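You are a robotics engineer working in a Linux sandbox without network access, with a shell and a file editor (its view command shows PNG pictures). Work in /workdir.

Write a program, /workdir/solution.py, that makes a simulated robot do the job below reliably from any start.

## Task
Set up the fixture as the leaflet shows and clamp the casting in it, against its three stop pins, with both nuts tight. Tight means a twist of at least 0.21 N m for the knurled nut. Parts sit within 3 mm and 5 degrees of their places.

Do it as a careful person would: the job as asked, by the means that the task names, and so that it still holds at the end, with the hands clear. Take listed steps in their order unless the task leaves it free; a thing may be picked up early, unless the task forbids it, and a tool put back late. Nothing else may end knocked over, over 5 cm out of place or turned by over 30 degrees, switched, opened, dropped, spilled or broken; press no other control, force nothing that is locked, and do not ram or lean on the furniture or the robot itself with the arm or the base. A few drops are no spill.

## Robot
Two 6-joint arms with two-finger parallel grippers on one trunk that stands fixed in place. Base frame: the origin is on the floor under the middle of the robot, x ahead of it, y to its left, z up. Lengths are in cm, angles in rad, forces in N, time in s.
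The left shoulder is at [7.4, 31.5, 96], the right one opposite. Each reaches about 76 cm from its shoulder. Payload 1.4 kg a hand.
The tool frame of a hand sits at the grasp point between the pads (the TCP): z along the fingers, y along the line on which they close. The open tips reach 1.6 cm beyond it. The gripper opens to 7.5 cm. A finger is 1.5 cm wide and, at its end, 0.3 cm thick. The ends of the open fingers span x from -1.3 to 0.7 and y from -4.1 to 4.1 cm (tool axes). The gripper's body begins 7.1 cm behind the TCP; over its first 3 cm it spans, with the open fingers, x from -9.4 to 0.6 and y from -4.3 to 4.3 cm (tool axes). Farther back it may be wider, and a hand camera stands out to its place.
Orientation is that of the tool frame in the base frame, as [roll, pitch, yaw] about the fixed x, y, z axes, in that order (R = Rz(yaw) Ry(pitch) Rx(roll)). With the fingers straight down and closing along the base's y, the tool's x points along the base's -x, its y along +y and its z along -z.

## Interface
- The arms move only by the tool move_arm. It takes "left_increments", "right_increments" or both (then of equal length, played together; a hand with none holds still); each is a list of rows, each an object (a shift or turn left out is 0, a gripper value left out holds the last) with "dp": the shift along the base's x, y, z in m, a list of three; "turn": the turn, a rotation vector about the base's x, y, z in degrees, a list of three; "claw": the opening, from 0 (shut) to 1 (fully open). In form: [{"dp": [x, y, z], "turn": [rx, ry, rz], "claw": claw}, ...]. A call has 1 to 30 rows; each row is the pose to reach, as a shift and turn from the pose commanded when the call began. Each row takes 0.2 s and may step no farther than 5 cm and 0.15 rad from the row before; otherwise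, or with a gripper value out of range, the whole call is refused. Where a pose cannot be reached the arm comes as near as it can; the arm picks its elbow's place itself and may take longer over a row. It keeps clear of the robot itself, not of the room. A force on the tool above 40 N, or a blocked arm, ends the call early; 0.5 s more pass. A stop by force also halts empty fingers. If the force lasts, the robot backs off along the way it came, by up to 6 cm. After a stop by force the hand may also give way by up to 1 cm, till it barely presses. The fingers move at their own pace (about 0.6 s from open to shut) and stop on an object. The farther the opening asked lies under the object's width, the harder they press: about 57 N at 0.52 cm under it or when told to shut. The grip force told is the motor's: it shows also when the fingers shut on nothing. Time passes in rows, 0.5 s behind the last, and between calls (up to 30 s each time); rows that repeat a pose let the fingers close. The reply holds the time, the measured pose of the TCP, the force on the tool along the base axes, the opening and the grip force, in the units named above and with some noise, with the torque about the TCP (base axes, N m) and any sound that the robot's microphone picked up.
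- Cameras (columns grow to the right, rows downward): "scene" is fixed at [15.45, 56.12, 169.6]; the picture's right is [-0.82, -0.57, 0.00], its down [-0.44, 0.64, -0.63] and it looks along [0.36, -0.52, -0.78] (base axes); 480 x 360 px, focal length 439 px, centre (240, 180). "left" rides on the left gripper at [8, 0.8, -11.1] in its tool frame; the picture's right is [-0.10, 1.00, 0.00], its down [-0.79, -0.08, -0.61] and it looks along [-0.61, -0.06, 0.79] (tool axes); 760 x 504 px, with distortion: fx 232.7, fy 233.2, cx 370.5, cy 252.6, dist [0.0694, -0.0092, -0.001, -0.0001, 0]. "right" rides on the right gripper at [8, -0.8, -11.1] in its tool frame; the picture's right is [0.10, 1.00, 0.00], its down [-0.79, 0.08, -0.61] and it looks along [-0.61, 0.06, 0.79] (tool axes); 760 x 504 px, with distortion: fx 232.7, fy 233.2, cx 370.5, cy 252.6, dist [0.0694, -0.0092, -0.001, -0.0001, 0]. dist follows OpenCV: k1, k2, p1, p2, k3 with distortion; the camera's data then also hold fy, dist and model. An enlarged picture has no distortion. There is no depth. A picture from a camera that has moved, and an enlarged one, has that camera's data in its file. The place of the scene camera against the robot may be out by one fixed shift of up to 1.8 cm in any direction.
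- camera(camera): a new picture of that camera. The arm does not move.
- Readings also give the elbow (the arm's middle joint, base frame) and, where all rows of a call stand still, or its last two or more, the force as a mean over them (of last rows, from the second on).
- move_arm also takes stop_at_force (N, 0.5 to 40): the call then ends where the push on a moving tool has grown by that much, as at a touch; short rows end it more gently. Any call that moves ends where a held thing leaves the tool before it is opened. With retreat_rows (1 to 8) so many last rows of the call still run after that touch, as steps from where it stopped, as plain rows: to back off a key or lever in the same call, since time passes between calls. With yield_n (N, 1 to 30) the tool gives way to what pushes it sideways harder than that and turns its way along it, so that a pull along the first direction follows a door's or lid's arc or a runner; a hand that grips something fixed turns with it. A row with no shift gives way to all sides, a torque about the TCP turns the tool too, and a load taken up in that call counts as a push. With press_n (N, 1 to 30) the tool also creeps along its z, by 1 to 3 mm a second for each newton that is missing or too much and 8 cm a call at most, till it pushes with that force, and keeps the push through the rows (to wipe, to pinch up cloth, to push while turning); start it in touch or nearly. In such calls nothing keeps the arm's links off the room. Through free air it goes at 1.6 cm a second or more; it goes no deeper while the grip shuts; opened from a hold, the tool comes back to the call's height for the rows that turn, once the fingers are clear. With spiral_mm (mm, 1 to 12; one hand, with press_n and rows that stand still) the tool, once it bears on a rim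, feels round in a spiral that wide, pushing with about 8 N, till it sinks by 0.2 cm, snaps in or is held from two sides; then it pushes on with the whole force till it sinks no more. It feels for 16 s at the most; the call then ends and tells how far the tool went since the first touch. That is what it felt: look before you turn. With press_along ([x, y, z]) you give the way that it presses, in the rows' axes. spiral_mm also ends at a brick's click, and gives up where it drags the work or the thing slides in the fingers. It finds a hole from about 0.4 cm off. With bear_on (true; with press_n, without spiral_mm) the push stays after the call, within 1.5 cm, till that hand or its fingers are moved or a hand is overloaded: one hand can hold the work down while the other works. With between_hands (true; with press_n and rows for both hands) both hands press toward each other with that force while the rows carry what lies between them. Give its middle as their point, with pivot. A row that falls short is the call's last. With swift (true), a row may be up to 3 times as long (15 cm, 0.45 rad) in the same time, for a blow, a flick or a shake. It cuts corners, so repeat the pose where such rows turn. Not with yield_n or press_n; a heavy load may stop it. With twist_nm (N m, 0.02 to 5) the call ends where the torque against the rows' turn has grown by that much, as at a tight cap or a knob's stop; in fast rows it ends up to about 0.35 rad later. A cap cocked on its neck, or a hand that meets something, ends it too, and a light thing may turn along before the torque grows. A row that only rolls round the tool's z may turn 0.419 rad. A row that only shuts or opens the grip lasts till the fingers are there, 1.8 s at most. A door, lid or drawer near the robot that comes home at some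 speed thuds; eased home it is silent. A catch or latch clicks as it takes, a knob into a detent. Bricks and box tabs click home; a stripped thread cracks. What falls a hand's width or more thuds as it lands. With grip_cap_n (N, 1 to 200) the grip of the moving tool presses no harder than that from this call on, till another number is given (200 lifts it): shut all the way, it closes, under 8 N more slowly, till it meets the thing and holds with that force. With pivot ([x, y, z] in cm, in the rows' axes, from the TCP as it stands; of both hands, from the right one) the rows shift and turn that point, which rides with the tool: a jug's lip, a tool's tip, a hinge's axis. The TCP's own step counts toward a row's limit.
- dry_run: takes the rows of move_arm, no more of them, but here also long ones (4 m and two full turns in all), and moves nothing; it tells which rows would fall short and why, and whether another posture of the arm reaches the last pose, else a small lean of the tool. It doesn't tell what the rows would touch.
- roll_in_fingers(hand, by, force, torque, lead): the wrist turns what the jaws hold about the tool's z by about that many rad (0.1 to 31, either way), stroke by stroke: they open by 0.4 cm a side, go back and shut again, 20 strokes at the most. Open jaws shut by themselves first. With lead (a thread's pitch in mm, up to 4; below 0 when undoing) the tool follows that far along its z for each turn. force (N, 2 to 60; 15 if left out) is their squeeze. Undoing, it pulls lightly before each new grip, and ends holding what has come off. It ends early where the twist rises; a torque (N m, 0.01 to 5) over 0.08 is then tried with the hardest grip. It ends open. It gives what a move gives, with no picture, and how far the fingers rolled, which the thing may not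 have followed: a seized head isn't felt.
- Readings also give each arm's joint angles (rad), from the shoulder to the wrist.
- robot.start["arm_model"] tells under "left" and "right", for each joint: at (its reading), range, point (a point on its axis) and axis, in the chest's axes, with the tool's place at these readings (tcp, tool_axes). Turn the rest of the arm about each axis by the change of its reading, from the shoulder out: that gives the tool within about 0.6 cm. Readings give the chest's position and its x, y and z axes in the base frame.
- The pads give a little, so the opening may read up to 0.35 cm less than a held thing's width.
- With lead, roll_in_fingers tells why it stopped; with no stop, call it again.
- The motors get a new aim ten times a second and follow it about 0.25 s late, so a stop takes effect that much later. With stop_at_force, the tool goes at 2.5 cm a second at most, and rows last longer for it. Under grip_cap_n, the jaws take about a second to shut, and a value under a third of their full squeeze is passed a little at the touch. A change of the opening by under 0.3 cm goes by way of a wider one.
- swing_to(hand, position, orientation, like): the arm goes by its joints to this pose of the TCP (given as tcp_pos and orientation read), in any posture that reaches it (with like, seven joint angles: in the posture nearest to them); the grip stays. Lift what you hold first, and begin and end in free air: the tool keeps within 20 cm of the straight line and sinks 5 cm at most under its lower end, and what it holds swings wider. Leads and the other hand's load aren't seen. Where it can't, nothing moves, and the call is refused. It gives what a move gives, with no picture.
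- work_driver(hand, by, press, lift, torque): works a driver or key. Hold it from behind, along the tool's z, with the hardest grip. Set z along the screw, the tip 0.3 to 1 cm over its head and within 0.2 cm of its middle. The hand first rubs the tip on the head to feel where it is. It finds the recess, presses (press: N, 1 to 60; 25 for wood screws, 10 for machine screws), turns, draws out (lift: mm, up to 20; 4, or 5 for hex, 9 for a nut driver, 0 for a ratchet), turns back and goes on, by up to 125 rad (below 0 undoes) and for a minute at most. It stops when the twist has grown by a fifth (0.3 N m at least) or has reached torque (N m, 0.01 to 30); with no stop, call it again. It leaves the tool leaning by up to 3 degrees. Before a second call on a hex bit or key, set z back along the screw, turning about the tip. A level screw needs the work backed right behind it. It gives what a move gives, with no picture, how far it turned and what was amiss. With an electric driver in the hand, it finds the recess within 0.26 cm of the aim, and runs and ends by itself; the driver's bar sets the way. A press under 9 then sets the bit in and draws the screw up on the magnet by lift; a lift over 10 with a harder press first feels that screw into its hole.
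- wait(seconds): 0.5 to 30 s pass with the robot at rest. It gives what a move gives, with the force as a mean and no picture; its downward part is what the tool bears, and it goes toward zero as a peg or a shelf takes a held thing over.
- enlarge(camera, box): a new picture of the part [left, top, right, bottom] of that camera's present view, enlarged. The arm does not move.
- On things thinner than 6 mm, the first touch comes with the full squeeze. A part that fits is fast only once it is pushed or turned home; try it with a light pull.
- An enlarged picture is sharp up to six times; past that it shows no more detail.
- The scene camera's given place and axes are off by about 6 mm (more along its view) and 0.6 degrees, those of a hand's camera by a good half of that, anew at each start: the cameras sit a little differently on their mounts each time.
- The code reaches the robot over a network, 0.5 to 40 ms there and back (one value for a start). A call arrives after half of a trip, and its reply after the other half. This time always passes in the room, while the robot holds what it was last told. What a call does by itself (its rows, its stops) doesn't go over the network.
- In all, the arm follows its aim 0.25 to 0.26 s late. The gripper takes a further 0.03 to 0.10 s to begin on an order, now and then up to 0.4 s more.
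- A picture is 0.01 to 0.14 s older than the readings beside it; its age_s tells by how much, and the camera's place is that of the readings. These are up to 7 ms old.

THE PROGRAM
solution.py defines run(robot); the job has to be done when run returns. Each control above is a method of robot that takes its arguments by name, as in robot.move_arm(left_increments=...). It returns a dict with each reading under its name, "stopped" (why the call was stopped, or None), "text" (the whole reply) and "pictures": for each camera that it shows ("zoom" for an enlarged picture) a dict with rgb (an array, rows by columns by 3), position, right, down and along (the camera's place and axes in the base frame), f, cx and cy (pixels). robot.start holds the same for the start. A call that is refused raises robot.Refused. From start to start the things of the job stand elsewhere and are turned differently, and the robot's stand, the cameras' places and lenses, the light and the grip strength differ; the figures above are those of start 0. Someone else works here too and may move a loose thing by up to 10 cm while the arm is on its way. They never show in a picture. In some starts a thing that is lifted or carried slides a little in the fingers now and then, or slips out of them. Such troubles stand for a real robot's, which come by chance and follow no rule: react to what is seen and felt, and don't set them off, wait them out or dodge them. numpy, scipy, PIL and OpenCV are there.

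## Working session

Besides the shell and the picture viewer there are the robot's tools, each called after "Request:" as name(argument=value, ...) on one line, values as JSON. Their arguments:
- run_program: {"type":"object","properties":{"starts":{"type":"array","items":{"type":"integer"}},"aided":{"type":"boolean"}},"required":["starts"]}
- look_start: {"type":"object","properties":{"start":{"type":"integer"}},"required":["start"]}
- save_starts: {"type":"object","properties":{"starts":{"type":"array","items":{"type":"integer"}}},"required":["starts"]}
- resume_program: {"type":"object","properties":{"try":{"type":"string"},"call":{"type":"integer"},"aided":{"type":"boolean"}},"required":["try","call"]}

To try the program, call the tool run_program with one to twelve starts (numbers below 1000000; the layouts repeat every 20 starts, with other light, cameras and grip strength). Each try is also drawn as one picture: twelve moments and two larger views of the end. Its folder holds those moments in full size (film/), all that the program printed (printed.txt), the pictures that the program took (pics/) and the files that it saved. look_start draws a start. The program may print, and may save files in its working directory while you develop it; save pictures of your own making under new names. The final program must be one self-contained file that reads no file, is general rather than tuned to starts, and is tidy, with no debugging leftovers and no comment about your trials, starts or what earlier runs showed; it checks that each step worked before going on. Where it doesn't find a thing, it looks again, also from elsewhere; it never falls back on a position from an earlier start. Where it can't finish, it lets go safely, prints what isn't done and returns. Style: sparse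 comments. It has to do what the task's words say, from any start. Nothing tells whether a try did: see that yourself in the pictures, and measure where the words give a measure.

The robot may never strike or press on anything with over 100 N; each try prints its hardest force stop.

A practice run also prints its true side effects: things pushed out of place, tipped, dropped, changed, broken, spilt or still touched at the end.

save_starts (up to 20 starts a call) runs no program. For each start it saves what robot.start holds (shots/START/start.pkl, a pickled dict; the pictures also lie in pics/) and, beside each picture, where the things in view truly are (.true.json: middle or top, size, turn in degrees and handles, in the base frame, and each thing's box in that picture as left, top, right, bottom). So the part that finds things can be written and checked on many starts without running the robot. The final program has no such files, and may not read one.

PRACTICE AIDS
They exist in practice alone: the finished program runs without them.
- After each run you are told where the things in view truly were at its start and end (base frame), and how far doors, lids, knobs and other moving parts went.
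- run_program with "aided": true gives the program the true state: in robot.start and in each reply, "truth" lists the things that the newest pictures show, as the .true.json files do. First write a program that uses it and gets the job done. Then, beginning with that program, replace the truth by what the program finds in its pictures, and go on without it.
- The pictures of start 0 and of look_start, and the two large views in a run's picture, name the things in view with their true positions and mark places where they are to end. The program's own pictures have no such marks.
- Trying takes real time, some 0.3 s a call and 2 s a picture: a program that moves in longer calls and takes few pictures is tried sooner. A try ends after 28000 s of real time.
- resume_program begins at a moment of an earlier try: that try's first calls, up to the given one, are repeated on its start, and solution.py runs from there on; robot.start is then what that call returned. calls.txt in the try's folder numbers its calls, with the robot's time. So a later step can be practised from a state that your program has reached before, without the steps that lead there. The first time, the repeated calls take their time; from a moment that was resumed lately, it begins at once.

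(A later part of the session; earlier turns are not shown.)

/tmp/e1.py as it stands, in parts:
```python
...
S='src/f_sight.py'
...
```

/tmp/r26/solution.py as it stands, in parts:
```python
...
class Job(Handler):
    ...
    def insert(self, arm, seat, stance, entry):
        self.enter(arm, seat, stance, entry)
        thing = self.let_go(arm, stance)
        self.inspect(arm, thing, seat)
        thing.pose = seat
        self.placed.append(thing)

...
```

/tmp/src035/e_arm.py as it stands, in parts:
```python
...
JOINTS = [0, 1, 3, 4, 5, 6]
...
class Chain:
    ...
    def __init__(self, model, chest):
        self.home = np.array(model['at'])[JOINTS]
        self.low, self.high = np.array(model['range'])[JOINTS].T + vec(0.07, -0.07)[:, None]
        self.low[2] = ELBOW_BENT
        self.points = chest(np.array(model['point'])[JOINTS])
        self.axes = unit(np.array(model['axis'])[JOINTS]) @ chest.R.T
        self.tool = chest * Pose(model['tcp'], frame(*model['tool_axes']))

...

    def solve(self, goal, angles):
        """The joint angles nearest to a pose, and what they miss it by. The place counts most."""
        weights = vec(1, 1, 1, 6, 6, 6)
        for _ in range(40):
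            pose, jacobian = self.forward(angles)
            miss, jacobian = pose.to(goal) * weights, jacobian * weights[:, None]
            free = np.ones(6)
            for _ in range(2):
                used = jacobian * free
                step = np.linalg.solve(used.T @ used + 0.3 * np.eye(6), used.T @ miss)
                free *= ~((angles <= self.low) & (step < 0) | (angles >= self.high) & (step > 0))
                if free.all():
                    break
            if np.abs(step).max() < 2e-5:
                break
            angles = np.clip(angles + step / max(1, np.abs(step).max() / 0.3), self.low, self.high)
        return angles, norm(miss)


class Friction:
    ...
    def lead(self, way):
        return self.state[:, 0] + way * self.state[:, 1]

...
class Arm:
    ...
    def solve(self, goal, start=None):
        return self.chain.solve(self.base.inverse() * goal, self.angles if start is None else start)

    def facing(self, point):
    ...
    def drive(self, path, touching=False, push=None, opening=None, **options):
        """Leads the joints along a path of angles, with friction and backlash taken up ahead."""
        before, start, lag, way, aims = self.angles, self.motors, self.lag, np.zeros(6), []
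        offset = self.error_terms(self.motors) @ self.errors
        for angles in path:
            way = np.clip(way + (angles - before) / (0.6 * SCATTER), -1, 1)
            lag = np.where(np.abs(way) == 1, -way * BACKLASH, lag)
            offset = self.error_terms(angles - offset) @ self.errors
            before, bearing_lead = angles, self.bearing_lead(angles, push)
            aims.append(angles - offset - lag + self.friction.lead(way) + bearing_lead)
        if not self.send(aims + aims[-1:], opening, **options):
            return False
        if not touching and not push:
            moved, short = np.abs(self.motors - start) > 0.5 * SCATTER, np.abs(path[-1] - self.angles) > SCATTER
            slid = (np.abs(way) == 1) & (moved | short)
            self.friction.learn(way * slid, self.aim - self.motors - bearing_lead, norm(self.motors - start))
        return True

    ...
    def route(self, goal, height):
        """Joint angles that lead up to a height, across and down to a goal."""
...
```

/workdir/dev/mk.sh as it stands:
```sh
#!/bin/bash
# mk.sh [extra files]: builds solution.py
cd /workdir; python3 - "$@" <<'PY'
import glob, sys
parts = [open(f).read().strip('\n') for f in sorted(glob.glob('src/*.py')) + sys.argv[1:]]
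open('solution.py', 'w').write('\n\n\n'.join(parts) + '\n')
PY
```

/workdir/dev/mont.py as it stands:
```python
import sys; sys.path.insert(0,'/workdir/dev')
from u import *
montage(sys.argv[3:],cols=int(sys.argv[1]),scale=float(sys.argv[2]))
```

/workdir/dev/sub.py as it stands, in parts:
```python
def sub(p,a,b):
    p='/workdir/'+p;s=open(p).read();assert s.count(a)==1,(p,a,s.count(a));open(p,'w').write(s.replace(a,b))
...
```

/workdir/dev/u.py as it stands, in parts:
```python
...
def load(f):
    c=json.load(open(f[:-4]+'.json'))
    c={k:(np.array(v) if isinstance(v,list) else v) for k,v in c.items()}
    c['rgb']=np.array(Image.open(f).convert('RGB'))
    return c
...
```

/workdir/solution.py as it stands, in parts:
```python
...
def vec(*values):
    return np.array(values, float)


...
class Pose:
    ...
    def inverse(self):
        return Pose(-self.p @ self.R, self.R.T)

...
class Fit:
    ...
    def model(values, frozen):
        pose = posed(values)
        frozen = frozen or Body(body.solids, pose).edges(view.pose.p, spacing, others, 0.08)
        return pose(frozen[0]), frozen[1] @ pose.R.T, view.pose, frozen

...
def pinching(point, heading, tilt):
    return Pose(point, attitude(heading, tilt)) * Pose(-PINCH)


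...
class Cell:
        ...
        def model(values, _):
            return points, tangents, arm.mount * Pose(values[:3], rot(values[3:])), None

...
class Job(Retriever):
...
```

```bash
cd /workdir; cp -r src /tmp/src_before043; python3 - <<'EOF'
import sys;sys.path.insert(0,'dev')
from sub import sub
p='src/e_arm.py'
sub(p,"""        self.low, self.high = np.array(model['range'])[JOINTS].T + vec(0.07, -0.07)[:, None]
""","""        self.stops = np.array(model['range'])[JOINTS].T + vec(0.025, -0.025)[:, None]
        self.low, self.high = self.stops + vec(0.045, -0.045)[:, None]
""")
sub(p,'''    def solve(self, goal, angles):
        """The joint angles nearest to a pose, and what they miss it by. The place counts most."""
        weights = vec(1, 1, 1, 6, 6, 6)
''','''    def solve(self, goal, angles, offsets):
        """The joint angles nearest to a pose, and what they miss it by. The place counts most.

        The joints lie off their motors by the offsets, and so do their stops.
        """
        weights = vec(1, 1, 1, 6, 6, 6)
        low = np.maximum(self.low, self.stops[0] + offsets + 0.01)
        high = np.minimum(self.high, self.stops[1] + offsets - 0.01)
''')
sub(p,"free *= ~((angles <= self.low) & (step < 0) | (angles >= self.high) & (step > 0))","free *= ~((angles <= low) & (step < 0) | (angles >= high) & (step > 0))")
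sub(p,"/ 0.3), self.low, self.high)","/ 0.3), low, high)")
sub(p,"""        return self.chain.solve(self.base.inverse() * goal, self.angles if start is None else start)
""","""        angles = self.angles
        return self.chain.solve(self.base.inverse() * goal, angles if start is None else start, angles - self.motors)
""")
sub(p,"""            aims.append(angles - offset - lag + self.friction.lead(way) + bearing_lead)
""","""            aims.append(np.clip(angles - offset - lag + self.friction.lead(way) + bearing_lead, *self.chain.stops))
""")
EOF
diff -r /tmp/src_before043 src; grep -n "chain.solve" dev/*.py | head; dev/mk.sh; awk 'length>120' solution.py; python3 -m pyflakes solution.py 2>&1 | head; python3 - <<'EOF'
import pickle,sys,types,numpy as np
sys.path.insert(0,'/workdir');import solution as S
r=types.SimpleNamespace(start=pickle.load(open('/workdir/shots/2/start.pkl','rb')),Refused=Exception)
c=S.Job(r);a=c.right
print(a.chain.stops,a.chain.low,a.chain.high)
t=S.pinching(a.base.inverse().p*0+S.vec(-8,-24,13),0,-7)
print(a.solve(t));a.errors[3]=-0.06;print(a.solve(t),a.angles-a.motors)
print(len(a.route(t,13)))
EOF
```

```text
diff -r /tmp/src_before043/e_arm.py src/e_arm.py
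16c16,17
<         self.low, self.high = np.array(model['range'])[JOINTS].T + vec(0.07, -0.07)[:, None]
---
>         self.stops = np.array(model['range'])[JOINTS].T + vec(0.025, -0.025)[:, None]
>         self.low, self.high = self.stops + vec(0.045, -0.045)[:, None]
32,33c33,37
<     def solve(self, goal, angles):
<         """The joint angles nearest to a pose, and what they miss it by. The place counts most."""
---
>     def solve(self, goal, angles, offsets):
>         """The joint angles nearest to a pose, and what they miss it by. The place counts most.
> 
>         The joints lie off their motors by the offsets, and so do their stops.
>         """
34a39,40
>         low = np.maximum(self.low, self.stops[0] + offsets + 0.01)
>         high = np.minimum(self.high, self.stops[1] + offsets - 0.01)
42c48
<                 free *= ~((angles <= self.low) & (step < 0) | (angles >= self.high) & (step > 0))
---
>                 free *= ~((angles <= low) & (step < 0) | (angles >= high) & (step > 0))
47c53
<             angles = np.clip(angles + step / max(1, np.abs(step).max() / 0.3), self.low, self.high)
---
>             angles = np.clip(angles + step / max(1, np.abs(step).max() / 0.3), low, high)
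135c141,142
<         return self.chain.solve(self.base.inverse() * goal, self.angles if start is None else start)
---
>         angles = self.angles
>         return self.chain.solve(self.base.inverse() * goal, angles if start is None else start, angles - self.motors)
239c246
<             aims.append(angles - offset - lag + self.friction.lead(way) + bearing_lead)
---
>             aims.append(np.clip(angles - offset - lag + self.friction.lead(way) + bearing_lead, *self.chain.stops))
dev/jl.py:9:            aim=Pose(k['position'],Rotation.from_euler('xyz',k['orientation']).as_matrix());q=a.chain.solve(aim,q)[0]
dev/jl.py:13:            g=aim.moved(np.array(row['dp'])*100,np.radians(row['turn']));q=a.chain.solve(g,q)[0];Q.append(q)
python3.13: No module named pyflakes
[[-2.55809 -1.51089  0.05991 -1.51089  0.05991 -2.03449]
 [ 2.99442  2.03449  3.02933  1.51089  3.08169  2.03449]] [-2.51309 -1.46589  0.72    -1.46589  0.10491 -1.98949] [2.94942 1.98949 2.98433 1.46589 3.03669 1.98949]
(array([0.14610037, 0.61192825, 1.34755104, 1.30304648, 1.55317648,
       0.14491849]), 1.6094620554821354e-05)
(array([0.14610037, 0.61192839, 1.34755084, 1.30304666, 1.55317647,
       0.14491848]), 1.528496404129916e-05) [ 0.    0.    0.   -0.06  0.    0.  ]
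14
```

Request:
run_program(starts=[106,107,108,110])

```text
start 106: the program ran to its end; ended at 1346 s after 657 calls; force stops 0; side effects: none; picture: runs/043_start106/film.png
truly, at the start (base frame, cm): rest pad middle [53.3, 31.7, 76.0], turned -90.0 degrees; rest pad middle [53.3, 22.7, 76.0], turned -90.0 degrees; rest pad middle [58.7, 27.2, 76.0], turned -90.0 degrees; stop pin middle [58.7, 31.7, 77.3], turned -90.0 degrees; stop pin middle [58.8, 18.3, 77.3], turned -90.0 degrees; stop pin middle [53.3, 18.3, 77.3], turned -90.0 degrees; heel post middle [53.3, 27.2, 77.1], turned -90.0 degrees; heel post middle [58.7, 22.8, 77.1], turned -90.0 degrees; master casting middle [49.9, -24.9, 76.3], turned -88.0 degrees; strap clamp middle [56.8, -36.8, 76.2], turned -91.0 degrees; thick washer middle [53.4, 39.5, 76.1], turned -90.0 degrees; strap clamp middle [56.5, -43.7, 76.2], turned -80.0 degrees; thick washer middle [58.6, 39.5, 76.1], turned -90.0 degrees; knurled nut middle [46.8, 28.0, 74.9], turned -115.0 degrees; knurled nut middle [40.1, 17.8, 74.9], turned -80.0 degrees
truly, at the end (base frame, cm): rest pad middle [52.0, -6.0, 76.0], turned -129.0 degrees; rest pad middle [55.9, 3.5, 76.0], turned -79.0 degrees; rest pad middle [48.1, 3.5, 76.0], turned -102.0 degrees; stop pin middle [50.0, -9.3, 77.3], turned -128.0 degrees; stop pin middle [57.9, 7.2, 77.3], turned -122.0 degrees; stop pin middle [57.8, -5.5, 77.3], turned -124.0 degrees; heel post middle [61.8, 3.5, 77.1], turned -97.0 degrees; heel post middle [42.2, 3.5, 77.1], turned -101.0 degrees; master casting middle [52.1, -0.2, 79.7], turned -90.0 degrees; strap clamp middle [58.9, 3.5, 79.6], turned -89.0 degrees; thick washer middle [58.9, 3.4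, 80.5], turned -126.0 degrees; strap clamp middle [45.1, 3.6, 79.6], turned 90.0 degrees; thick washer middle [45.1, 3.6, 80.5], turned -179.0 degrees; knurled nut middle [45.1, 3.5, 81.7], turned 172.0 degrees; knurled nut middle [58.9, 3.5, 81.7], turned -131.0 degrees
The casting is clamped against its stop pins, and both nuts are tight.

start 107: the program ran to its end; ended at 1349 s after 656 calls; force stops 0; side effects: none; picture: runs/043_start107/film.png
truly, at the start (base frame, cm): rest pad middle [53.3, 31.7, 76.0], turned -90.0 degrees; rest pad middle [53.3, 22.7, 76.0], turned -90.0 degrees; stop pin middle [58.7, 31.7, 77.3], turned -90.0 degrees; stop pin middle [58.8, 18.3, 77.3], turned -90.0 degrees; stop pin middle [53.3, 18.3, 77.3], turned -90.0 degrees; heel post middle [53.3, 27.2, 77.1], turned -90.0 degrees; heel post middle [58.7, 22.8, 77.1], turned -90.0 degrees; master casting middle [54.9, -23.4, 76.3], turned -88.0 degrees; strap clamp middle [56.4, -37.1, 76.2], turned -94.0 degrees; thick washer middle [53.4, 39.5, 76.1], turned -90.0 degrees; strap clamp middle [55.3, -41.5, 76.2], turned -89.0 degrees; thick washer middle [58.6, 39.5, 76.1], turned -90.0 degrees; knurled nut middle [41.9, 30.2, 74.9], turned -101.0 degrees; knurled nut middle [44.9, 24.0, 74.9], turned -57.0 degrees
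truly, at the end (base frame, cm): rest pad middle [52.0, -6.0, 76.0], turned -130.0 degrees; rest pad middle [55.9, 3.5, 76.0], turned -79.0 degrees; rest pad middle [48.1, 3.5, 76.0], turned -104.0 degrees; stop pin middle [50.0, -9.3, 77.3], turned -146.0 degrees; stop pin middle [57.9, 7.2, 77.3], turned -79.0 degrees; stop pin middle [57.8, -5.5, 77.3], turned -124.0 degrees; heel post middle [61.8, 3.5, 77.1], turned -98.0 degrees; heel post middle [42.2, 3.5, 77.1], turned -89.0 degrees; master casting middle [52.1, -0.2, 79.7], turned -90.0 degrees; strap clamp middle [58.9, 3.5, 79.6], turned -90.0 degrees; thick washer middle [58.9, 3.5, 80.5], turned -129.0 degrees; strap clamp middle [45.1, 3.5, 79.6], turned 90.0 degrees; thick washer middle [45.1, 3.5, 80.5], turned 180.0 degrees; knurled nut middle [58.9, 3.5, 81.7], turned 175.0 degrees; knurled nut middle [45.1, 3.5, 81.7], turned -127.0 degrees
The casting is clamped against its stop pins, and both nuts are tight.

start 108: the program ran to its end; ended at 1417 s after 672 calls; force stops 0; side effects: none; picture: runs/043_start108/film.png
truly, at the start (base frame, cm): rest pad middle [53.3, 31.7, 76.0], turned -90.0 degrees; rest pad middle [53.3, 22.7, 76.0], turned -90.0 degrees; rest pad middle [58.7, 27.2, 76.0], turned -90.0 degrees; stop pin middle [58.7, 31.7, 77.3], turned -90.0 degrees; stop pin middle [58.8, 18.3, 77.3], turned -90.0 degrees; stop pin middle [53.3, 18.3, 77.3], turned -90.0 degrees; heel post middle [53.3, 27.2, 77.1], turned -90.0 degrees; heel post middle [58.7, 22.8, 77.1], turned -90.0 degrees; master casting middle [48.1, -25.2, 76.3], turned -84.0 degrees; strap clamp middle [55.2, -38.6, 76.2], turned -89.0 degrees; thick washer middle [53.4, 39.5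, 76.1], turned -90.0 degrees; strap clamp middle [56.1, -44.1, 76.2], turned -82.0 degrees; thick washer middle [58.6, 39.5, 76.1], turned -90.0 degrees; knurled nut middle [37.8, 17.1, 74.9], turned -109.0 degrees; knurled nut middle [47.6, 18.4, 74.9], turned -96.0 degrees
truly, at the end (base frame, cm): rest pad middle [52.0, -6.0, 76.0], turned -131.0 degrees; rest pad middle [55.9, 3.5, 76.0], turned -79.0 degrees; rest pad middle [48.1, 3.5, 76.0], turned -104.0 degrees; stop pin middle [50.0, -9.4, 77.3], turned -146.0 degrees; stop pin middle [57.9, 7.2, 77.3], turned -124.0 degrees; stop pin middle [57.8, -5.5, 77.3], turned -99.0 degrees; heel post middle [61.8, 3.5, 77.1], turned -98.0 degrees; heel post middle [42.2, 3.5, 77.1], turned -87.0 degrees; master casting middle [52.2, -0.2, 79.7], turned -90.0 degrees; strap clamp middle [58.9, 3.4, 79.6], turned -90.0 degrees; thick washer middle [58.9, 3.5, 80.5], turned -129.0 degrees; strap clamp middle [45.1, 3.6, 79.6], turned 91.0 degrees; thick washer middle [45.1, 3.6, 80.5], turned 179.0 degrees; knurled nut middle [58.9, 3.5, 81.7], turned 178.0 degrees; knurled nut middle [45.1, 3.5, 81.7], turned -160.0 degrees
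The casting is clamped against its stop pins, and both nuts are tight.

start 110: the program ran to its end; ended at 2284 s after 954 calls; force stops 0; side effects: none; picture: runs/043_start110/film.png
truly, at the start (base frame, cm): rest pad middle [53.3, 31.7, 76.0], turned -90.0 degrees; rest pad middle [53.3, 22.7, 76.0], turned -90.0 degrees; rest pad middle [58.7, 27.2, 76.0], turned -90.0 degrees; stop pin middle [58.7, 31.7, 77.3], turned -90.0 degrees; stop pin middle [58.8, 18.3, 77.3], turned -90.0 degrees; stop pin middle [53.3, 18.3, 77.3], turned -90.0 degrees; heel post middle [53.3, 27.2, 77.1], turned -90.0 degrees; heel post middle [58.7, 22.8, 77.1], turned -90.0 degrees; master casting middle [50.6, -24.4, 76.3], turned -100.0 degrees; strap clamp middle [55.4, -36.5, 76.2], turned -89.0 degrees; thick washer middle [53.4, 39.5, 76.1], turned -90.0 degrees; strap clamp middle [56.4, -44.1, 76.2], turned -90.0 degrees; thick washer middle [58.6, 39.5, 76.1], turned -90.0 degrees; knurled nut middle [44.5, 29.7, 74.9], turned -67.0 degrees; knurled nut middle [42.2, 23.3, 74.9], turned -109.0 degrees
truly, at the end (base frame, cm): rest pad middle [52.0, -6.0, 76.0], turned -130.0 degrees; rest pad middle [55.9, 3.5, 76.0], turned -79.0 degrees; rest pad middle [48.1, 3.5, 76.0], turned -104.0 degrees; stop pin middle [50.0, -9.3, 77.3], turned -134.0 degrees; stop pin middle [57.9, 7.2, 77.3], turned -79.0 degrees; stop pin middle [57.8, -5.5, 77.3], turned -124.0 degrees; heel post middle [61.8, 3.5, 77.1], turned -96.0 degrees; heel post middle [42.2, 3.5, 77.1], turned -102.0 degrees; master casting middle [52.2, -0.1, 79.7], turned -90.0 degrees; strap clamp middle [59.0, 3.5, 79.6], turned -90.0 degrees; thick washer middle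 [58.9, 3.5, 80.5], turned -129.0 degrees; strap clamp middle [45.1, 3.5, 79.6], turned 90.0 degrees; thick washer middle [45.1, 3.4, 80.5], turned -178.0 degrees; knurled nut middle [12.4, 10.8, 5.5], turned 112.0 degrees; knurled nut middle [58.9, 3.5, 81.7], turned -168.0 degrees
near strap: the strap has slipped in the fingers.
near knurled nut: the knurled nut is not on its stud.
near knurled nut: no knurled nut is found.
near knurled nut: no knurled nut is found.
near knurled nut: no knurled nut is found.
Not done: near knurled nut.
```

```bash
cd /workdir; cp solution.py /tmp/clean043.py; d=runs/043_start110; cat $d/printed.txt; ls $d $d/film; ls $d/pics | wc -l; ls $d/pics | grep png | tr '\n' ' '; echo; sed -n 560,720p $d/calls.txt | tr '\n' ';'
```

```text
near strap: the strap has slipped in the fingers.
near knurled nut: the knurled nut is not on its stud.
near knurled nut: no knurled nut is found.
near knurled nut: no knurled nut is found.
near knurled nut: no knurled nut is found.
Not done: near knurled nut.
runs/043_start110:
calls.txt
film
film.png
pics
printed.txt
solution.py

runs/043_start110/film:
00_0s.png
01_65s.png
02_119s.png
03_212s.png
04_334s.png
05_530s.png
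06_771s.png
07_954s.png
08_1183s.png
09_1562s.png
10_1940s.png
11_2284s.png
738
000_left.png 000_right.png 000_scene.png 006_zoom.png 007_right.png 009_zoom.png 012_zoom.png 013_zoom.png 017_zoom.png 018_left.png 021_zoom.png 023_zoom.png 024_zoom.png 027_zoom.png 028_zoom.png 029_zoom.png 030_zoom.png 033_zoom.png 035_zoom.png 041_zoom.png 044_zoom.png 047_zoom.png 055_zoom.png 060_zoom.png 064_zoom.png 065_zoom.png 066_zoom.png 069_zoom.png 071_zoom.png 079_zoom.png 081_zoom.png 086_zoom.png 094_zoom.png 096_zoom.png 1000_zoom.png 1001_zoom.png 1004_zoom.png 1005_zoom.png 1006_zoom.png 1007_zoom.png 1008_zoom.png 1010_zoom.png 1011_zoom.png 1012_zoom.png 1013_zoom.png 1014_zoom.png 1017_zoom.png 1018_zoom.png 1019_zoom.png 1020_zoom.png 1021_zoom.png 103_zoom.png 115_zoom.png 117_zoom.png 120_zoom.png 127_zoom.png 132_zoom.png 136_zoom.png 137_zoom.png 138_zoom.png 141_zoom.png 143_zoom.png 149_zoom.png 151_zoom.png 159_zoom.png 161_zoom.png 173_zoom.png 177_zoom.png 180_zoom.png 181_zoom.png 182_zoom.png 184_zoom.png 186_zoom.png 193_zoom.png 195_zoom.png 199_zoom.png 209_zoom.png 214_zoom.png 217_zoom.png 218_zoom.png 219_zoom.png 222_zoom.png 224_zoom.png 229_zoom.png 231_zoom.png 238_zoom.png 242_zoom.png 245_zoom.png 246_zoom.png 247_zoom.png 249_zoom.png 251_zoom.png 260_zoom.png 262_zoom.png 266_zoom.png 276_zoom.png 280_zoom.png 284_zoom.png 285_zoom.png 286_zoom.png 288_zoom.png 290_zoom.png 297_zoom.png 299_zoom.png 302_zoom.png 308_zoom.png 312_zoom.png 316_zoom.png 317_zoom.png 318_zoom.png 320_zoom.png 322_zoom.png 330_zoom.png 332_zoom.png 340_zoom.png 344_zoom.png 347_zoom.png 348_zoom.png 349_zoom.png 351_zoom.png 353_zoom.png 354_zoom.png 357_zoom.png 359_zoom.png 364_zoom.png 366_zoom.png 368_zoom.png 372_zoom.png 375_zoom.png 379_zoom.png 381_zoom.png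 382_zoom.png 383_zoom.png 386_zoom.png 388_zoom.png 395_zoom.png 396_zoom.png 406_zoom.png 408_zoom.png 415_zoom.png 417_zoom.png 420_zoom.png 427_zoom.png 432_zoom.png 435_zoom.png 436_zoom.png 437_zoom.png 440_zoom.png 442_zoom.png 453_zoom.png 454_zoom.png 455_zoom.png 456_zoom.png 457_zoom.png 459_zoom.png 460_zoom.png 462_zoom.png 464_zoom.png 478_zoom.png 479_zoom.png 488_zoom.png 490_zoom.png 499_zoom.png 501_zoom.png 507_zoom.png 511_zoom.png 514_zoom.png 522_zoom.png 527_zoom.png 529_zoom.png 530_zoom.png 531_zoom.png 533_zoom.png 535_zoom.png 541_zoom.png 543_zoom.png 549_zoom.png 554_zoom.png 557_zoom.png 567_zoom.png 569_zoom.png 573_zoom.png 578_zoom.png 581_zoom.png 594_zoom.png 598_zoom.png 600_zoom.png 601_zoom.png 602_zoom.png 605_zoom.png 607_zoom.png 615_zoom.png 617_zoom.png 633_zoom.png 637_zoom.png 639_zoom.png 640_zoom.png 641_zoom.png 643_zoom.png 645_zoom.png 655_zoom.png 657_zoom.png 660_zoom.png 664_zoom.png 666_zoom.png 679_zoom.png 692_zoom.png 705_zoom.png 717_zoom.png 726_zoom.png 735_zoom.png 741_zoom.png 742_zoom.png 743_zoom.png 746_zoom.png 748_zoom.png 754_zoom.png 756_zoom.png 759_zoom.png 762_zoom.png 765_zoom.png 770_zoom.png 772_zoom.png 774_zoom.png 776_zoom.png 786_zoom.png 787_zoom.png 788_zoom.png 789_zoom.png 790_zoom.png 793_zoom.png 794_zoom.png 796_zoom.png 798_zoom.png 799_zoom.png 801_zoom.png 803_zoom.png 804_zoom.png 806_zoom.png 808_zoom.png 809_zoom.png 811_zoom.png 813_zoom.png 814_zoom.png 816_zoom.png 819_zoom.png 820_zoom.png 822_zoom.png 823_zoom.png 825_zoom.png 826_zoom.png 827_zoom.png 828_zoom.png 829_zoom.png 831_zoom.png 832_zoom.png 833_zoom.png 834_zoom.png 835_zoom.png 839_zoom.png 840_zoom.png 841_zoom.png 842_zoom.png 843_zoom.png 846_zoom.png 847_zoom.png 848_zoom.png 849_zoom.png 850_zoom.png 853_zoom.png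 854_zoom.png 855_zoom.png 856_zoom.png 857_zoom.png 860_zoom.png 861_zoom.png 862_zoom.png 863_zoom.png 864_zoom.png 866_zoom.png 867_zoom.png 869_zoom.png 870_zoom.png 871_zoom.png 873_zoom.png 874_zoom.png 876_zoom.png 878_zoom.png 879_zoom.png 881_zoom.png 883_zoom.png 884_zoom.png 886_zoom.png 888_zoom.png 889_zoom.png 891_zoom.png 893_zoom.png 894_zoom.png 896_zoom.png 898_zoom.png 899_zoom.png 900_zoom.png 901_zoom.png 903_zoom.png 905_zoom.png 906_zoom.png 907_zoom.png 908_zoom.png 909_zoom.png 912_zoom.png 913_zoom.png 914_zoom.png 915_zoom.png 916_zoom.png 920_zoom.png 921_zoom.png 922_zoom.png 923_zoom.png 924_zoom.png 926_zoom.png 927_zoom.png 928_zoom.png 929_zoom.png 930_zoom.png 934_zoom.png 935_zoom.png 936_zoom.png 937_zoom.png 938_zoom.png 940_zoom.png 941_zoom.png 942_zoom.png 943_zoom.png 944_zoom.png 946_zoom.png 947_zoom.png 949_zoom.png 951_zoom.png 952_zoom.png 954_zoom.png 956_zoom.png 957_zoom.png 959_zoom.png 961_zoom.png 962_zoom.png 964_zoom.png 966_zoom.png 967_zoom.png 970_zoom.png 972_zoom.png 973_zoom.png 975_zoom.png 977_zoom.png 978_zoom.png 980_zoom.png 981_zoom.png 983_zoom.png 984_zoom.png 985_zoom.png 986_zoom.png 987_zoom.png 989_zoom.png 990_zoom.png 991_zoom.png 992_zoom.png 993_zoom.png 996_zoom.png 997_zoom.png 998_zoom.png 
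560 898.9 s move_arm;561 900.5 s move_arm;562 905.2 s move_arm;563 905.2 s enlarge;564 908.5 s move_arm;565 908.6 s enlarge;566 911.1 s move_arm;567 912.0 s move_arm;568 913.0 s move_arm;569 914.0 s move_arm;570 915.0 s move_arm;571 916.0 s move_arm;572 917.0 s move_arm;573 917.9 s move_arm;574 918.9 s move_arm;575 919.9 s move_arm;576 921.0 s move_arm;577 922.0 s move_arm;578 924.1 s move_arm;579 925.3 s move_arm;580 926.3 s move_arm;581 926.3 s enlarge;582 928.7 s move_arm;583 929.9 s move_arm;584 931.5 s move_arm;585 931.5 s enlarge;586 939.3 s move_arm;587 939.3 s enlarge;588 939.4 s enlarge;589 939.4 s enlarge;590 946.6 s move_arm;591 946.7 s enlarge;592 948.8 s move_arm;593 948.8 s enlarge;594 949.9 s move_arm;595 950.9 s move_arm;596 951.8 s move_arm;597 952.8 s move_arm;598 953.8 s move_arm;599 954.9 s move_arm;600 956.5 s move_arm;601 961.9 s move_arm;602 961.9 s enlarge;603 964.6 s move_arm;604 964.6 s enlarge;605 966.6 s move_arm;606 967.6 s move_arm;607 967.6 s enlarge;608 969.8 s move_arm;609 970.8 s move_arm;610 971.7 s move_arm;611 971.7 s enlarge;612 975.5 s move_arm;613 975.5 s enlarge;614 979.7 s move_arm;615 984.4 s move_arm;616 989.3 s move_arm;617 994.1 s move_arm;618 998.6 s move_arm;619 1003.6 s move_arm;620 1008.5 s move_arm;621 1013.4 s move_arm;622 1018.3 s move_arm;623 1023.1 s move_arm;624 1026.2 s move_arm;625 1026.2 s enlarge;626 1030.6 s move_arm;627 1035.4 s move_arm;628 1039.9 s move_arm;629 1044.8 s move_arm;630 1049.7 s move_arm;631 1054.5 s move_arm;632 1059.2 s move_arm;633 1064.0 s move_arm;634 1068.5 s move_arm;635 1073.6 s move_arm;636 1075.8 s move_arm;637 1075.8 s enlarge;638 1080.8 s move_arm;639 1085.7 s move_arm;640 1090.1 s move_arm;641 1095.0 s move_arm;642 1100.2 s move_arm;643 1105.0 s move_arm;644 1109.5 s move_arm;645 1114.4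 s move_arm;646 1119.3 s move_arm;647 1124.0 s move_arm;648 1127.0 s move_arm;649 1127.0 s enlarge;650 1132.1 s move_arm;651 1136.8 s move_arm;652 1141.7 s move_arm;653 1146.5 s move_arm;654 1151.6 s move_arm;655 1156.5 s move_arm;656 1161.1 s move_arm;657 1165.8 s move_arm;658 1170.7 s move_arm;659 1175.5 s move_arm;660 1178.6 s move_arm;661 1178.6 s enlarge;662 1183.5 s move_arm;663 1188.3 s move_arm;664 1193.3 s move_arm;665 1198.2 s move_arm;666 1203.1 s move_arm;667 1209.1 s move_arm;668 1212.2 s move_arm;669 1212.2 s enlarge;670 1216.0 s move_arm;671 1217.7 s move_arm;672 1222.4 s move_arm;673 1224.4 s move_arm;674 1225.4 s move_arm;675 1226.5 s move_arm;676 1228.1 s move_arm;677 1230.7 s move_arm;678 1230.7 s enlarge;679 1233.3 s move_arm;680 1234.9 s move_arm;681 1236.7 s move_arm;682 1237.5 s swing_to;683 1243.5 s move_arm;684 1243.5 s enlarge;685 1243.6 s enlarge;686 1243.7 s enlarge;687 1249.9 s move_arm;688 1250.0 s enlarge;689 1251.8 s move_arm;690 1251.8 s enlarge;691 1253.0 s move_arm;692 1253.9 s move_arm;693 1255.1 s move_arm;694 1256.7 s move_arm;695 1260.9 s move_arm;696 1260.9 s enlarge;697 1263.8 s move_arm;698 1263.8 s enlarge;699 1265.7 s move_arm;700 1266.7 s move_arm;701 1266.7 s enlarge;702 1268.6 s move_arm;703 1269.5 s move_arm;704 1269.6 s enlarge;705 1271.5 s move_arm;706 1272.4 s move_arm;707 1272.5 s enlarge;708 1274.6 s move_arm;709 1275.6 s move_arm;710 1277.4 s move_arm;711 1278.3 s move_arm;712 1278.4 s enlarge;713 1284.7 s move_arm;714 1284.8 s enlarge;715 1287.8 s move_arm;716 1287.8 s enlarge;717 1290.7 s move_arm;718 1290.7 s enlarge;719 1294.2 s move_arm;720 1295.2 s move_arm;
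```

View /workdir/runs/043_start110/film.png

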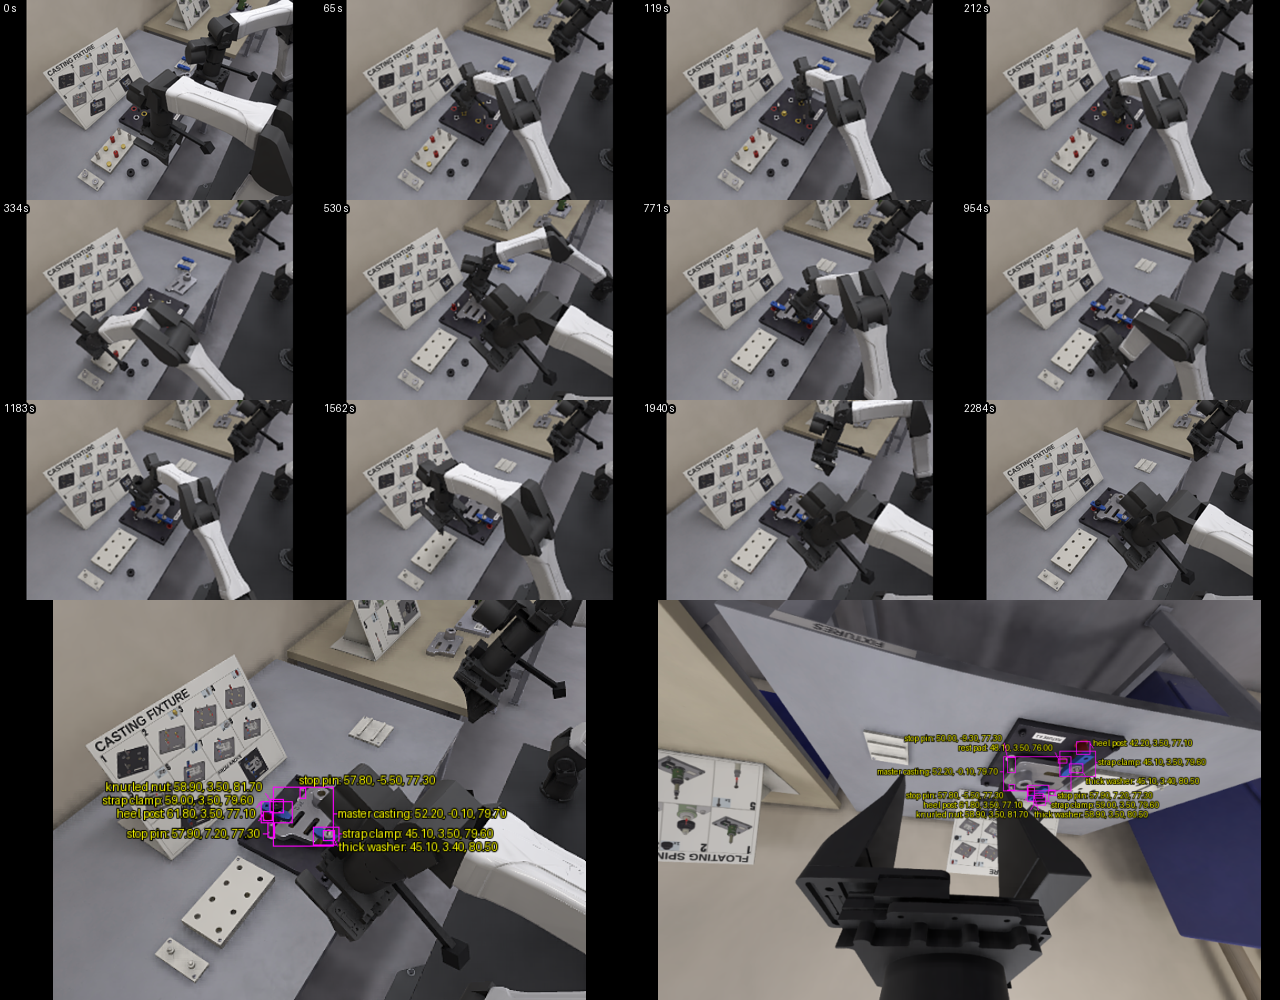

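```bash
cd /workdir; d=runs/043_start110/pics; python3 dev/mont.py 4 0.62 $d/746_zoom.png $d/748_zoom.png $d/754_zoom.png $d/756_zoom.png $d/759_zoom.png $d/762_zoom.png $d/765_zoom.png $d/770_zoom.png $d/772_zoom.png $d/774_zoom.png $d/776_zoom.png $d/786_zoom.png; sed -n 720,732p runs/043_start110/calls.txt | tr '\n' ';'; python3 -c "
from PIL import Image;print(Image.open('/tmp/m.png').size)"
```

```text
720 1295.2 s move_arm;721 1296.1 s move_arm;722 1297.1 s move_arm;723 1298.1 s move_arm;724 1299.4 s move_arm;725 1301.4 s move_arm;726 1303.0 s move_arm;727 1309.0 s move_arm;728 1309.1 s enlarge;729 1310.5 s enlarge;730 1312.0 s enlarge;731 1312.0 s enlarge;732 1312.1 s enlarge;(1884, 939)
```

View /tmp/m.png

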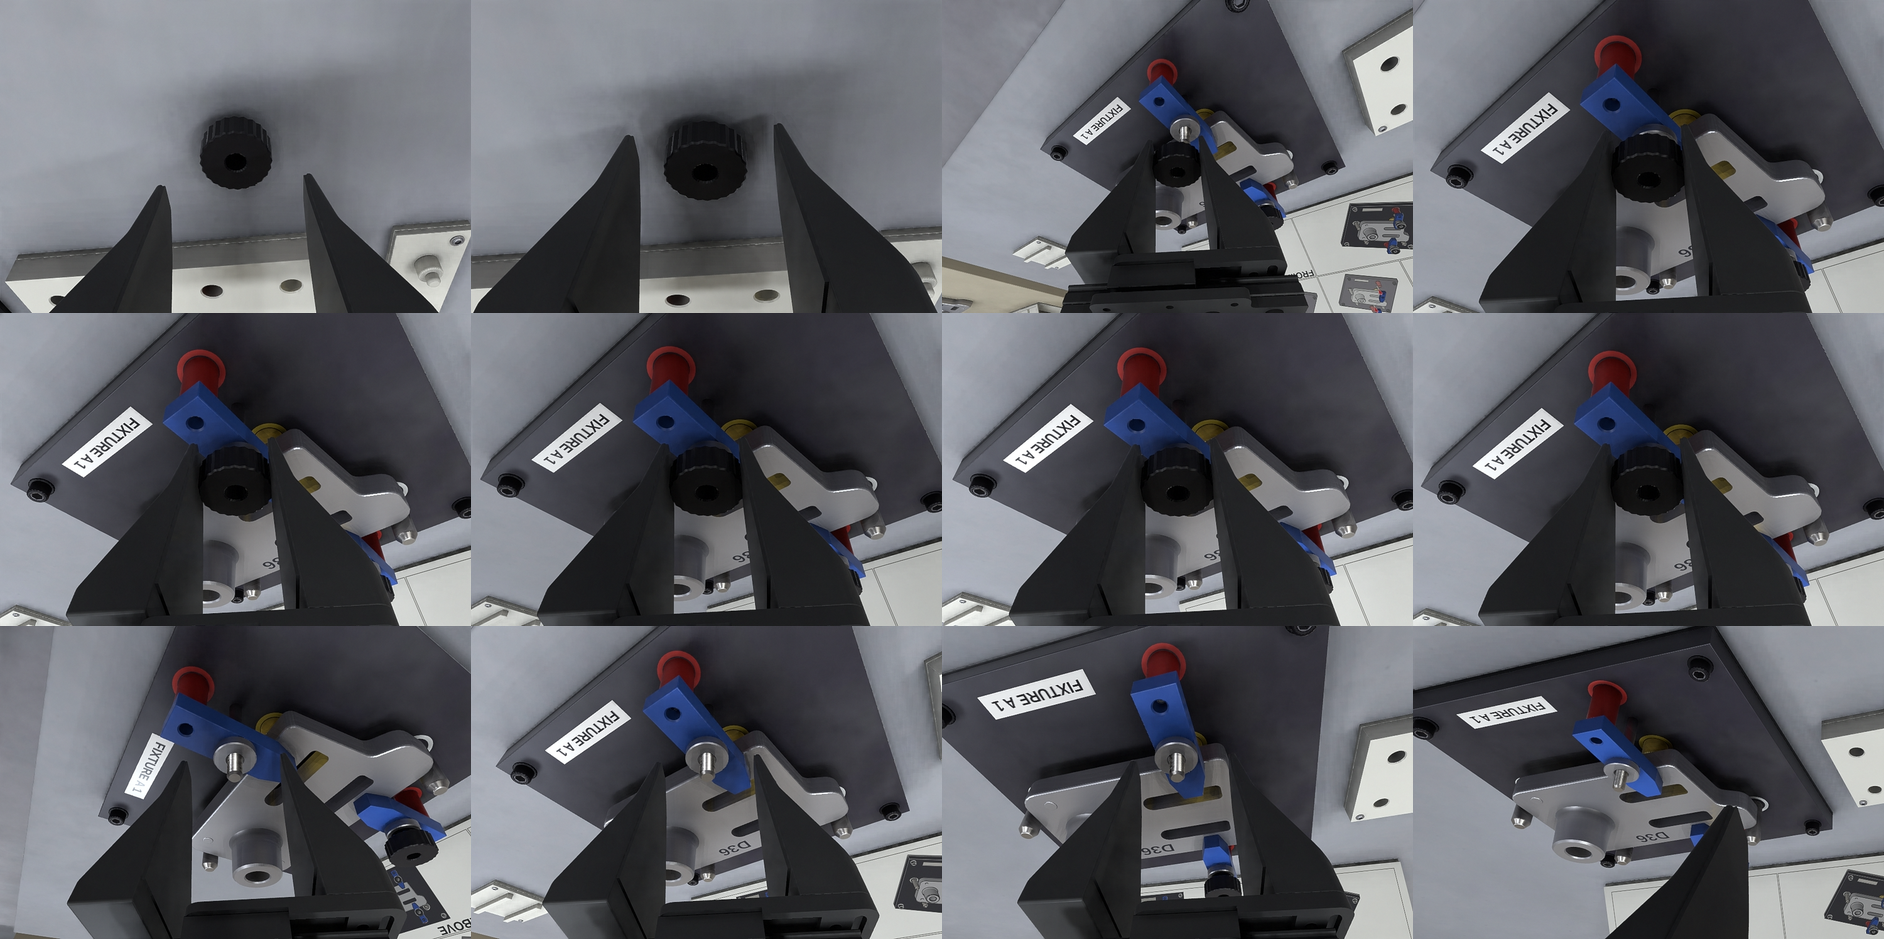

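```bash
cd /workdir; sed -n 1,186p src/f_sight.py; sed -n 220,251p src/f_sight.py; cat runs/043_start110/pics/770_zoom.json
```

```text
# ---------------------------------------------------------------- what is where

WORKPLACE = vec(48, 0, 76)
VIEWPOINTS = [(42, 27, 96), (44, 14, 94), (40, 38, 94), (49, 22, 93), (35, 20, 96)]
LOOKOUT = (28, 27, 100)


def distinct(found, view, least):
    """The best finds that do not overlap."""
    things = []
    for merit, thing in sorted(found, key=lambda entry: -entry[0]):
        if merit > least and not any(thing.overlaps(other, view) for other in things):
            things.append(thing)
    return things


class Cell:
    """The two arms and all that is known about the bench."""

    def __init__(self, robot):
        self.robot = robot
        self.left, self.right = (Arm(robot, side, Pose(-WORKPLACE)) for side in ('left', 'right'))
        self.left.other, self.right.other = self.right, self.left
        self.studs = [Body(STUD, Pose((x, y, 0))) for x, y in STUDS]
        self.bolts = [Body(BOLT, Pose((x, y, 0))) for x, y in BOLTS]
        self.loose, self.placed, self.blocks, self.landmarks = [], [], [PLATE], list(self.studs)
        self.holes = RINGS
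        self.scene, self.scene_pose = Camera(robot, 'scene'), None

    def bodies(self, *but):
        return [body for body in self.studs + self.bolts + self.placed + self.loose if not any(body is b for b in but)]

    def screens(self, arm, *but):
        """All that can hide something from a hand's camera."""
        if arm.held:
            arm.held.pose = arm.pose * arm.in_hand
        hand = arm.hand()
        hand.solids = hand.solids[:6]
        return [hand] + self.bodies(*but) + [held for held in [arm.held] if held and held not in but]

    def calibrate(self, arm, view):
        """Finds from the fingers' outlines how the camera sits on the hand."""
        points, tangents = finger_edges(arm.width)
        shifts = np.mgrid[-1:1:0.06, -1:1:0.06, -1.8:1.81:0.15].reshape(3, -1).T
        scores = agreement(view, edge_field(view.tone, 2.5), points, tangents, -shifts @ arm.mount.R.T, arm.mount)

        def model(values, _):
            return points, tangents, arm.mount * Pose(values[:3], rot(values[3:])), None

        fit = fit_edges(view, model, [0.3, 0.3, 0.6] + [0.004] * 3, reaches(7), np.r_[shifts[scores.argmax()], 0, 0, 0])
        if fit.support > 0.6:
            arm.mount = model(fit.values, None)[2]
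        view.pose = arm.pose * arm.mount
        return fit.support > 0.6

    def sight_plate(self, arm, view, search):
        """Fits the camera's pose to what the view shows of the plate and of what stands on it."""
        camera, screens = arm.pose * arm.mount, self.screens(arm)
        root = np.linalg.cholesky(arm.doubt(camera)[1])
        near = np.clip(view.on_plane(view.size / 2, 0)[0], -12, 12)
        spacing = float(np.clip(6 / view.scale(near), 0.15, 0.4))

        def model(values, frozen):
            pose = camera.moved(*np.split(root @ values, 2))
            if not frozen:
                points, tangents = PLATE.edges(pose.p, spacing, screens, 0.15)
                curves = [(points[points[:, 2] == 0], tangents[points[:, 2] == 0])]
                for body in self.landmarks:
                    points, tangents = body.edges(pose.p, spacing, [s for s in screens if s is not body], 0.1)
                    curves.append((body.pose(points[points[:, 2] > 0.1]), tangents[points[:, 2] > 0.1] @ body.pose.R.T))
                frozen = joined(curves)
            return *frozen, pose, frozen

        start = np.zeros(6)
        blur = norm(np.c_[np.eye(3), np.cross(np.eye(3), near - camera.p).T] @ root)
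        if search or blur > 0.35:
            view.pose = camera
            plate = spot_plate(view, ORIGIN, 6, range(-9, 10, 3))[1] if search else Pose()
            rings, pixels = spot_rings(view, plate)
            if len(rings) > 2:
                start, blur = least_squares(
                    lambda v: np.r_[(view.project(rings, camera.moved(*np.split(root @ v, 2))) - pixels).ravel()
                                    / (0.1 * view.scale(near)), 0.3 * v], start, loss='soft_l1').x, 0.12
        fit = fit_edges(view, model, np.ones(6), reaches((0.15 + 2 * blur) * view.scale(near)), start, painted=True)
        return Fit(root @ fit.values, root @ fit.spread @ root.T, fit.support * (fit.count > 40), fit.count)

    def locate(self, arm, view):
        """Corrects the arm's and the view's pose. More error is allowed for only if that fits clearly better."""
        spread, fits = arm.spread.copy(), []
        for slack, search, margin in ((0, False, -1), (0.6, False, 0.06), (0, True, 0.15),
                                      (1.5, False, 0.15), (0, True, 0.15)):
            arm.unsettle(slack)
            fits.append(self.sight_plate(arm, view, search))
            if fits[-1].support > max(0.53, fits[0].support + margin):
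                arm.correct(arm.pose * arm.mount, fits[-1].values, fits[-1].spread)
                view.pose = arm.pose * arm.mount
                return True
        arm.spread = spread
        return False

    def take_viewpoint(self, arm, place, tilt=15):
        """Takes the open hand to a place, which is given for the left arm in the robot's frame."""
        point = arm.base(vec(1, arm.sign, 1) * place)
        if norm(arm.pose(PINCH) - point) > 2.5:
            arm.travel(pinching(point, arm.facing(point), tilt), min(point[2] - 3, 17), OPENING)

    def park(self, arm):
        self.take_viewpoint(arm, LOOKOUT, 25)

    def locate_from_afar(self, arm):
        return self.locate(arm, arm.look(ORIGIN, 20))

    def locate_from_above(self, arm):
        point = vec(0, 0, 16)
        arm.travel(pinching(point, arm.facing(point) / 2, 25), 15)
        return self.locate(arm, arm.look(vec(-2, 0, 0), 26))

    def find_plate(self, arm):
        calibrated, guess = False, arm.base
        for place in VIEWPOINTS:
            self.take_viewpoint(arm, place)
            calibrated = calibrated or self.calibrate(arm, arm.look(arm.pose(0.5 * Z), 6.5))
            score, plate = spot_plate(arm.look(), ORIGIN, 12, range(-180, 180, 5))
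            arm.base = plate.inverse() * arm.base
            if score > 0.25 and calibrated and self.locate_from_above(arm):
                return
            arm.base = guess
        raise Trouble(f'the {arm.side} hand does not find the plate')

    def find_scene_camera(self):
        """Finds from the plate where the scene camera truly stands."""
        self.scene_pose = self.left.base * self.scene.first_pose
        view = self.scene.view(self.scene_pose, ORIGIN, 24)
        plate = Body(PLATE.solids, Pose(spot_plate(view, ORIGIN, 5, [0])[1].p))
        fit = fit_body(view, plate, plate.pose.p, view.pose.R * vec(0.4, 0.4, 2), 0.012 * np.eye(3), [], 0.6)
        if fit.support > 0.35:
            self.scene_pose = fit.pose.inverse() * self.scene_pose

    @property
    def walls(self):
        """The plate and the tray as far as they can hide something that lies beside them."""
        return [Body(block.solids, block.pose.moved(-0.3 * Z)) for block in self.blocks]

    def fit_thing(self, arm, view, thing, shift, lift, lean, *but):
        """Fits a resting thing. A lying one is also tried to either side, as its gleam can pass for its edge."""
        if thing.pose.lean > 10:
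            lean = max(lean, 0.1)
        screens = self.screens(arm, thing, *but) + (thing.cover or self.walls)

        def fitted(pose, reach):
            turns = pose.R * vec(lean, lean, 1e-4 if thing.kind.round else 0.08)
            return fit_body(view, Body(thing.solids, pose), pose(Z * thing.kind.grip), np.diag([shift, shift, lift]),
                            turns, screens, reach)

        fits = [fitted(thing.pose, 0.25)]
        if thing.pose.lean > 50 and 0.42 < fits[0].support < 0.78:
            side = unit(np.cross(thing.pose.R[:, 2], view.pose.p - thing.middle))
            fits += [fitted(fits[0].pose.moved(offset * side), 0.15) for offset in (-0.3, 0.3)]
        best = max(fits, key=lambda fit: fit.support)
        if best.support < 0.75 and not thing.kind.shows_in(view, best.pose):
            best.support = 0.0
        return best

    def candidates(self, arm, view, kind, poses, half, step, lift, apart=1.0, others=(), known=()):
        """Fits a kind at its likeliest poses in a view, but not on known bodies. Gives merits and things."""
        field, found, tried = edge_field(view.tone, 1.0), [], []
        for pose in likely_poses(view, kind.solids, poses, half, step * max(1, kind.size / 4) ** 0.5, others):
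            thing = Thing(kind, pose)
            middle = thing.middle
            beyond = middle[None] + 3 * unit(middle - view.pose.p)
            if (any(norm(middle - point) < apart and axis @ pose.R[:, 2] > 0.96 for point, axis in tried)
                    or not kind.shows_in(view, pose)
                    or any(body.hides(beyond, view.pose.p, 0.45)[0] for body in known)):
                continue
            tried.append((middle, pose.R[:, 2]))
            fit = self.fit_thing(arm, view, thing, max(lift, 0.3), lift, 0.01 + 0.1 * (lift - 0.1))
            thing.pose = fit.pose
            if fit.support:
                shown = 1 - share_hidden(thing.pose(kind.head), view.pose.p, self.walls)
                slant = np.sin(2 * np.radians(fit.pose.lean)) ** 2
                merit = fit.support * min(1, 0.3 + 1.5 * shown) + likeness(view, field, thing, others)
                found.append((merit - 0.25 * slant, thing))
            if len(tried) > 7:
                break
        return found


    def fit_held(self, arm, view, search=False):
        """Measures how the held thing sits in the fingers. A search also finds it after a slide."""
        thing, tool = arm.held, arm.pose
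        thing.pose = tool * arm.in_hand
        screens, pinch = self.screens(arm, thing), tool(PINCH)
        sag = 0.06 if thing.kind is CASTING else 0.015

        def fitted(pose, loose):
            return fit_body(view, Body(thing.solids, pose), pinch, tool.R * vec(0.1 * loose, 0.07, 0.1 * loose),
                            tool.R * vec(sag, 0.03 * loose, sag), screens, 0.1 + 0.08 * loose)

        ray = unit(pinch - view.pose.p)
        best = max((fitted(thing.pose.moved(depth * ray), 1) for depth in ((0, -0.35, 0.35) if search else (0,))),
                   key=lambda fit: fit.support)
        if search and best.support < 0.85 or best.support < 0.45:
            field = edge_field(view.tone, max(0.05 * view.scale(pinch), 0.7))
            shifts = np.mgrid[-1.2:1.21:0.08, 0:1, -1.2:1.21:0.08].reshape(3, -1).T @ tool.R.T
            guesses = []
            for turn in np.radians(range(-24, 25, 6)):
                pose = thing.pose.turned_about(pinch, tool.R[:, 1] * turn)
                points, tangents = Body(thing.solids, pose).edges(view.pose.p, thing.kind.size / 25, screens[:1])
                scores = agreement(view, field, pose(points), tangents @ pose.R.T, shifts)
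                guesses.append((scores.max(), pose.moved(shifts[scores.argmax()])))
            for _, pose in sorted(guesses, key=lambda guess: -guess[0])[:2]:
                fit = fitted(pose, 3)
                fit.support -= 0.06 + 0.4 * norm(thing.pose.to(fit.pose)[3:])
                best = max(best, fit, key=lambda fit: fit.support)
        if best.support > 0.45:
            thing.pose, arm.in_hand = best.pose, tool.inverse() * best.pose
        return best.support > 0.45

{"position": [36.05, 11.05, 93.12], "right": [0.6383, 0.7698, 0.0064], "down": [0.5323, -0.4474, 0.7187], "along": [0.5561, -0.4553, -0.6954], "f": 587.2, "cx": 390.4, "cy": 276.3, "age_s": 0.032}
```

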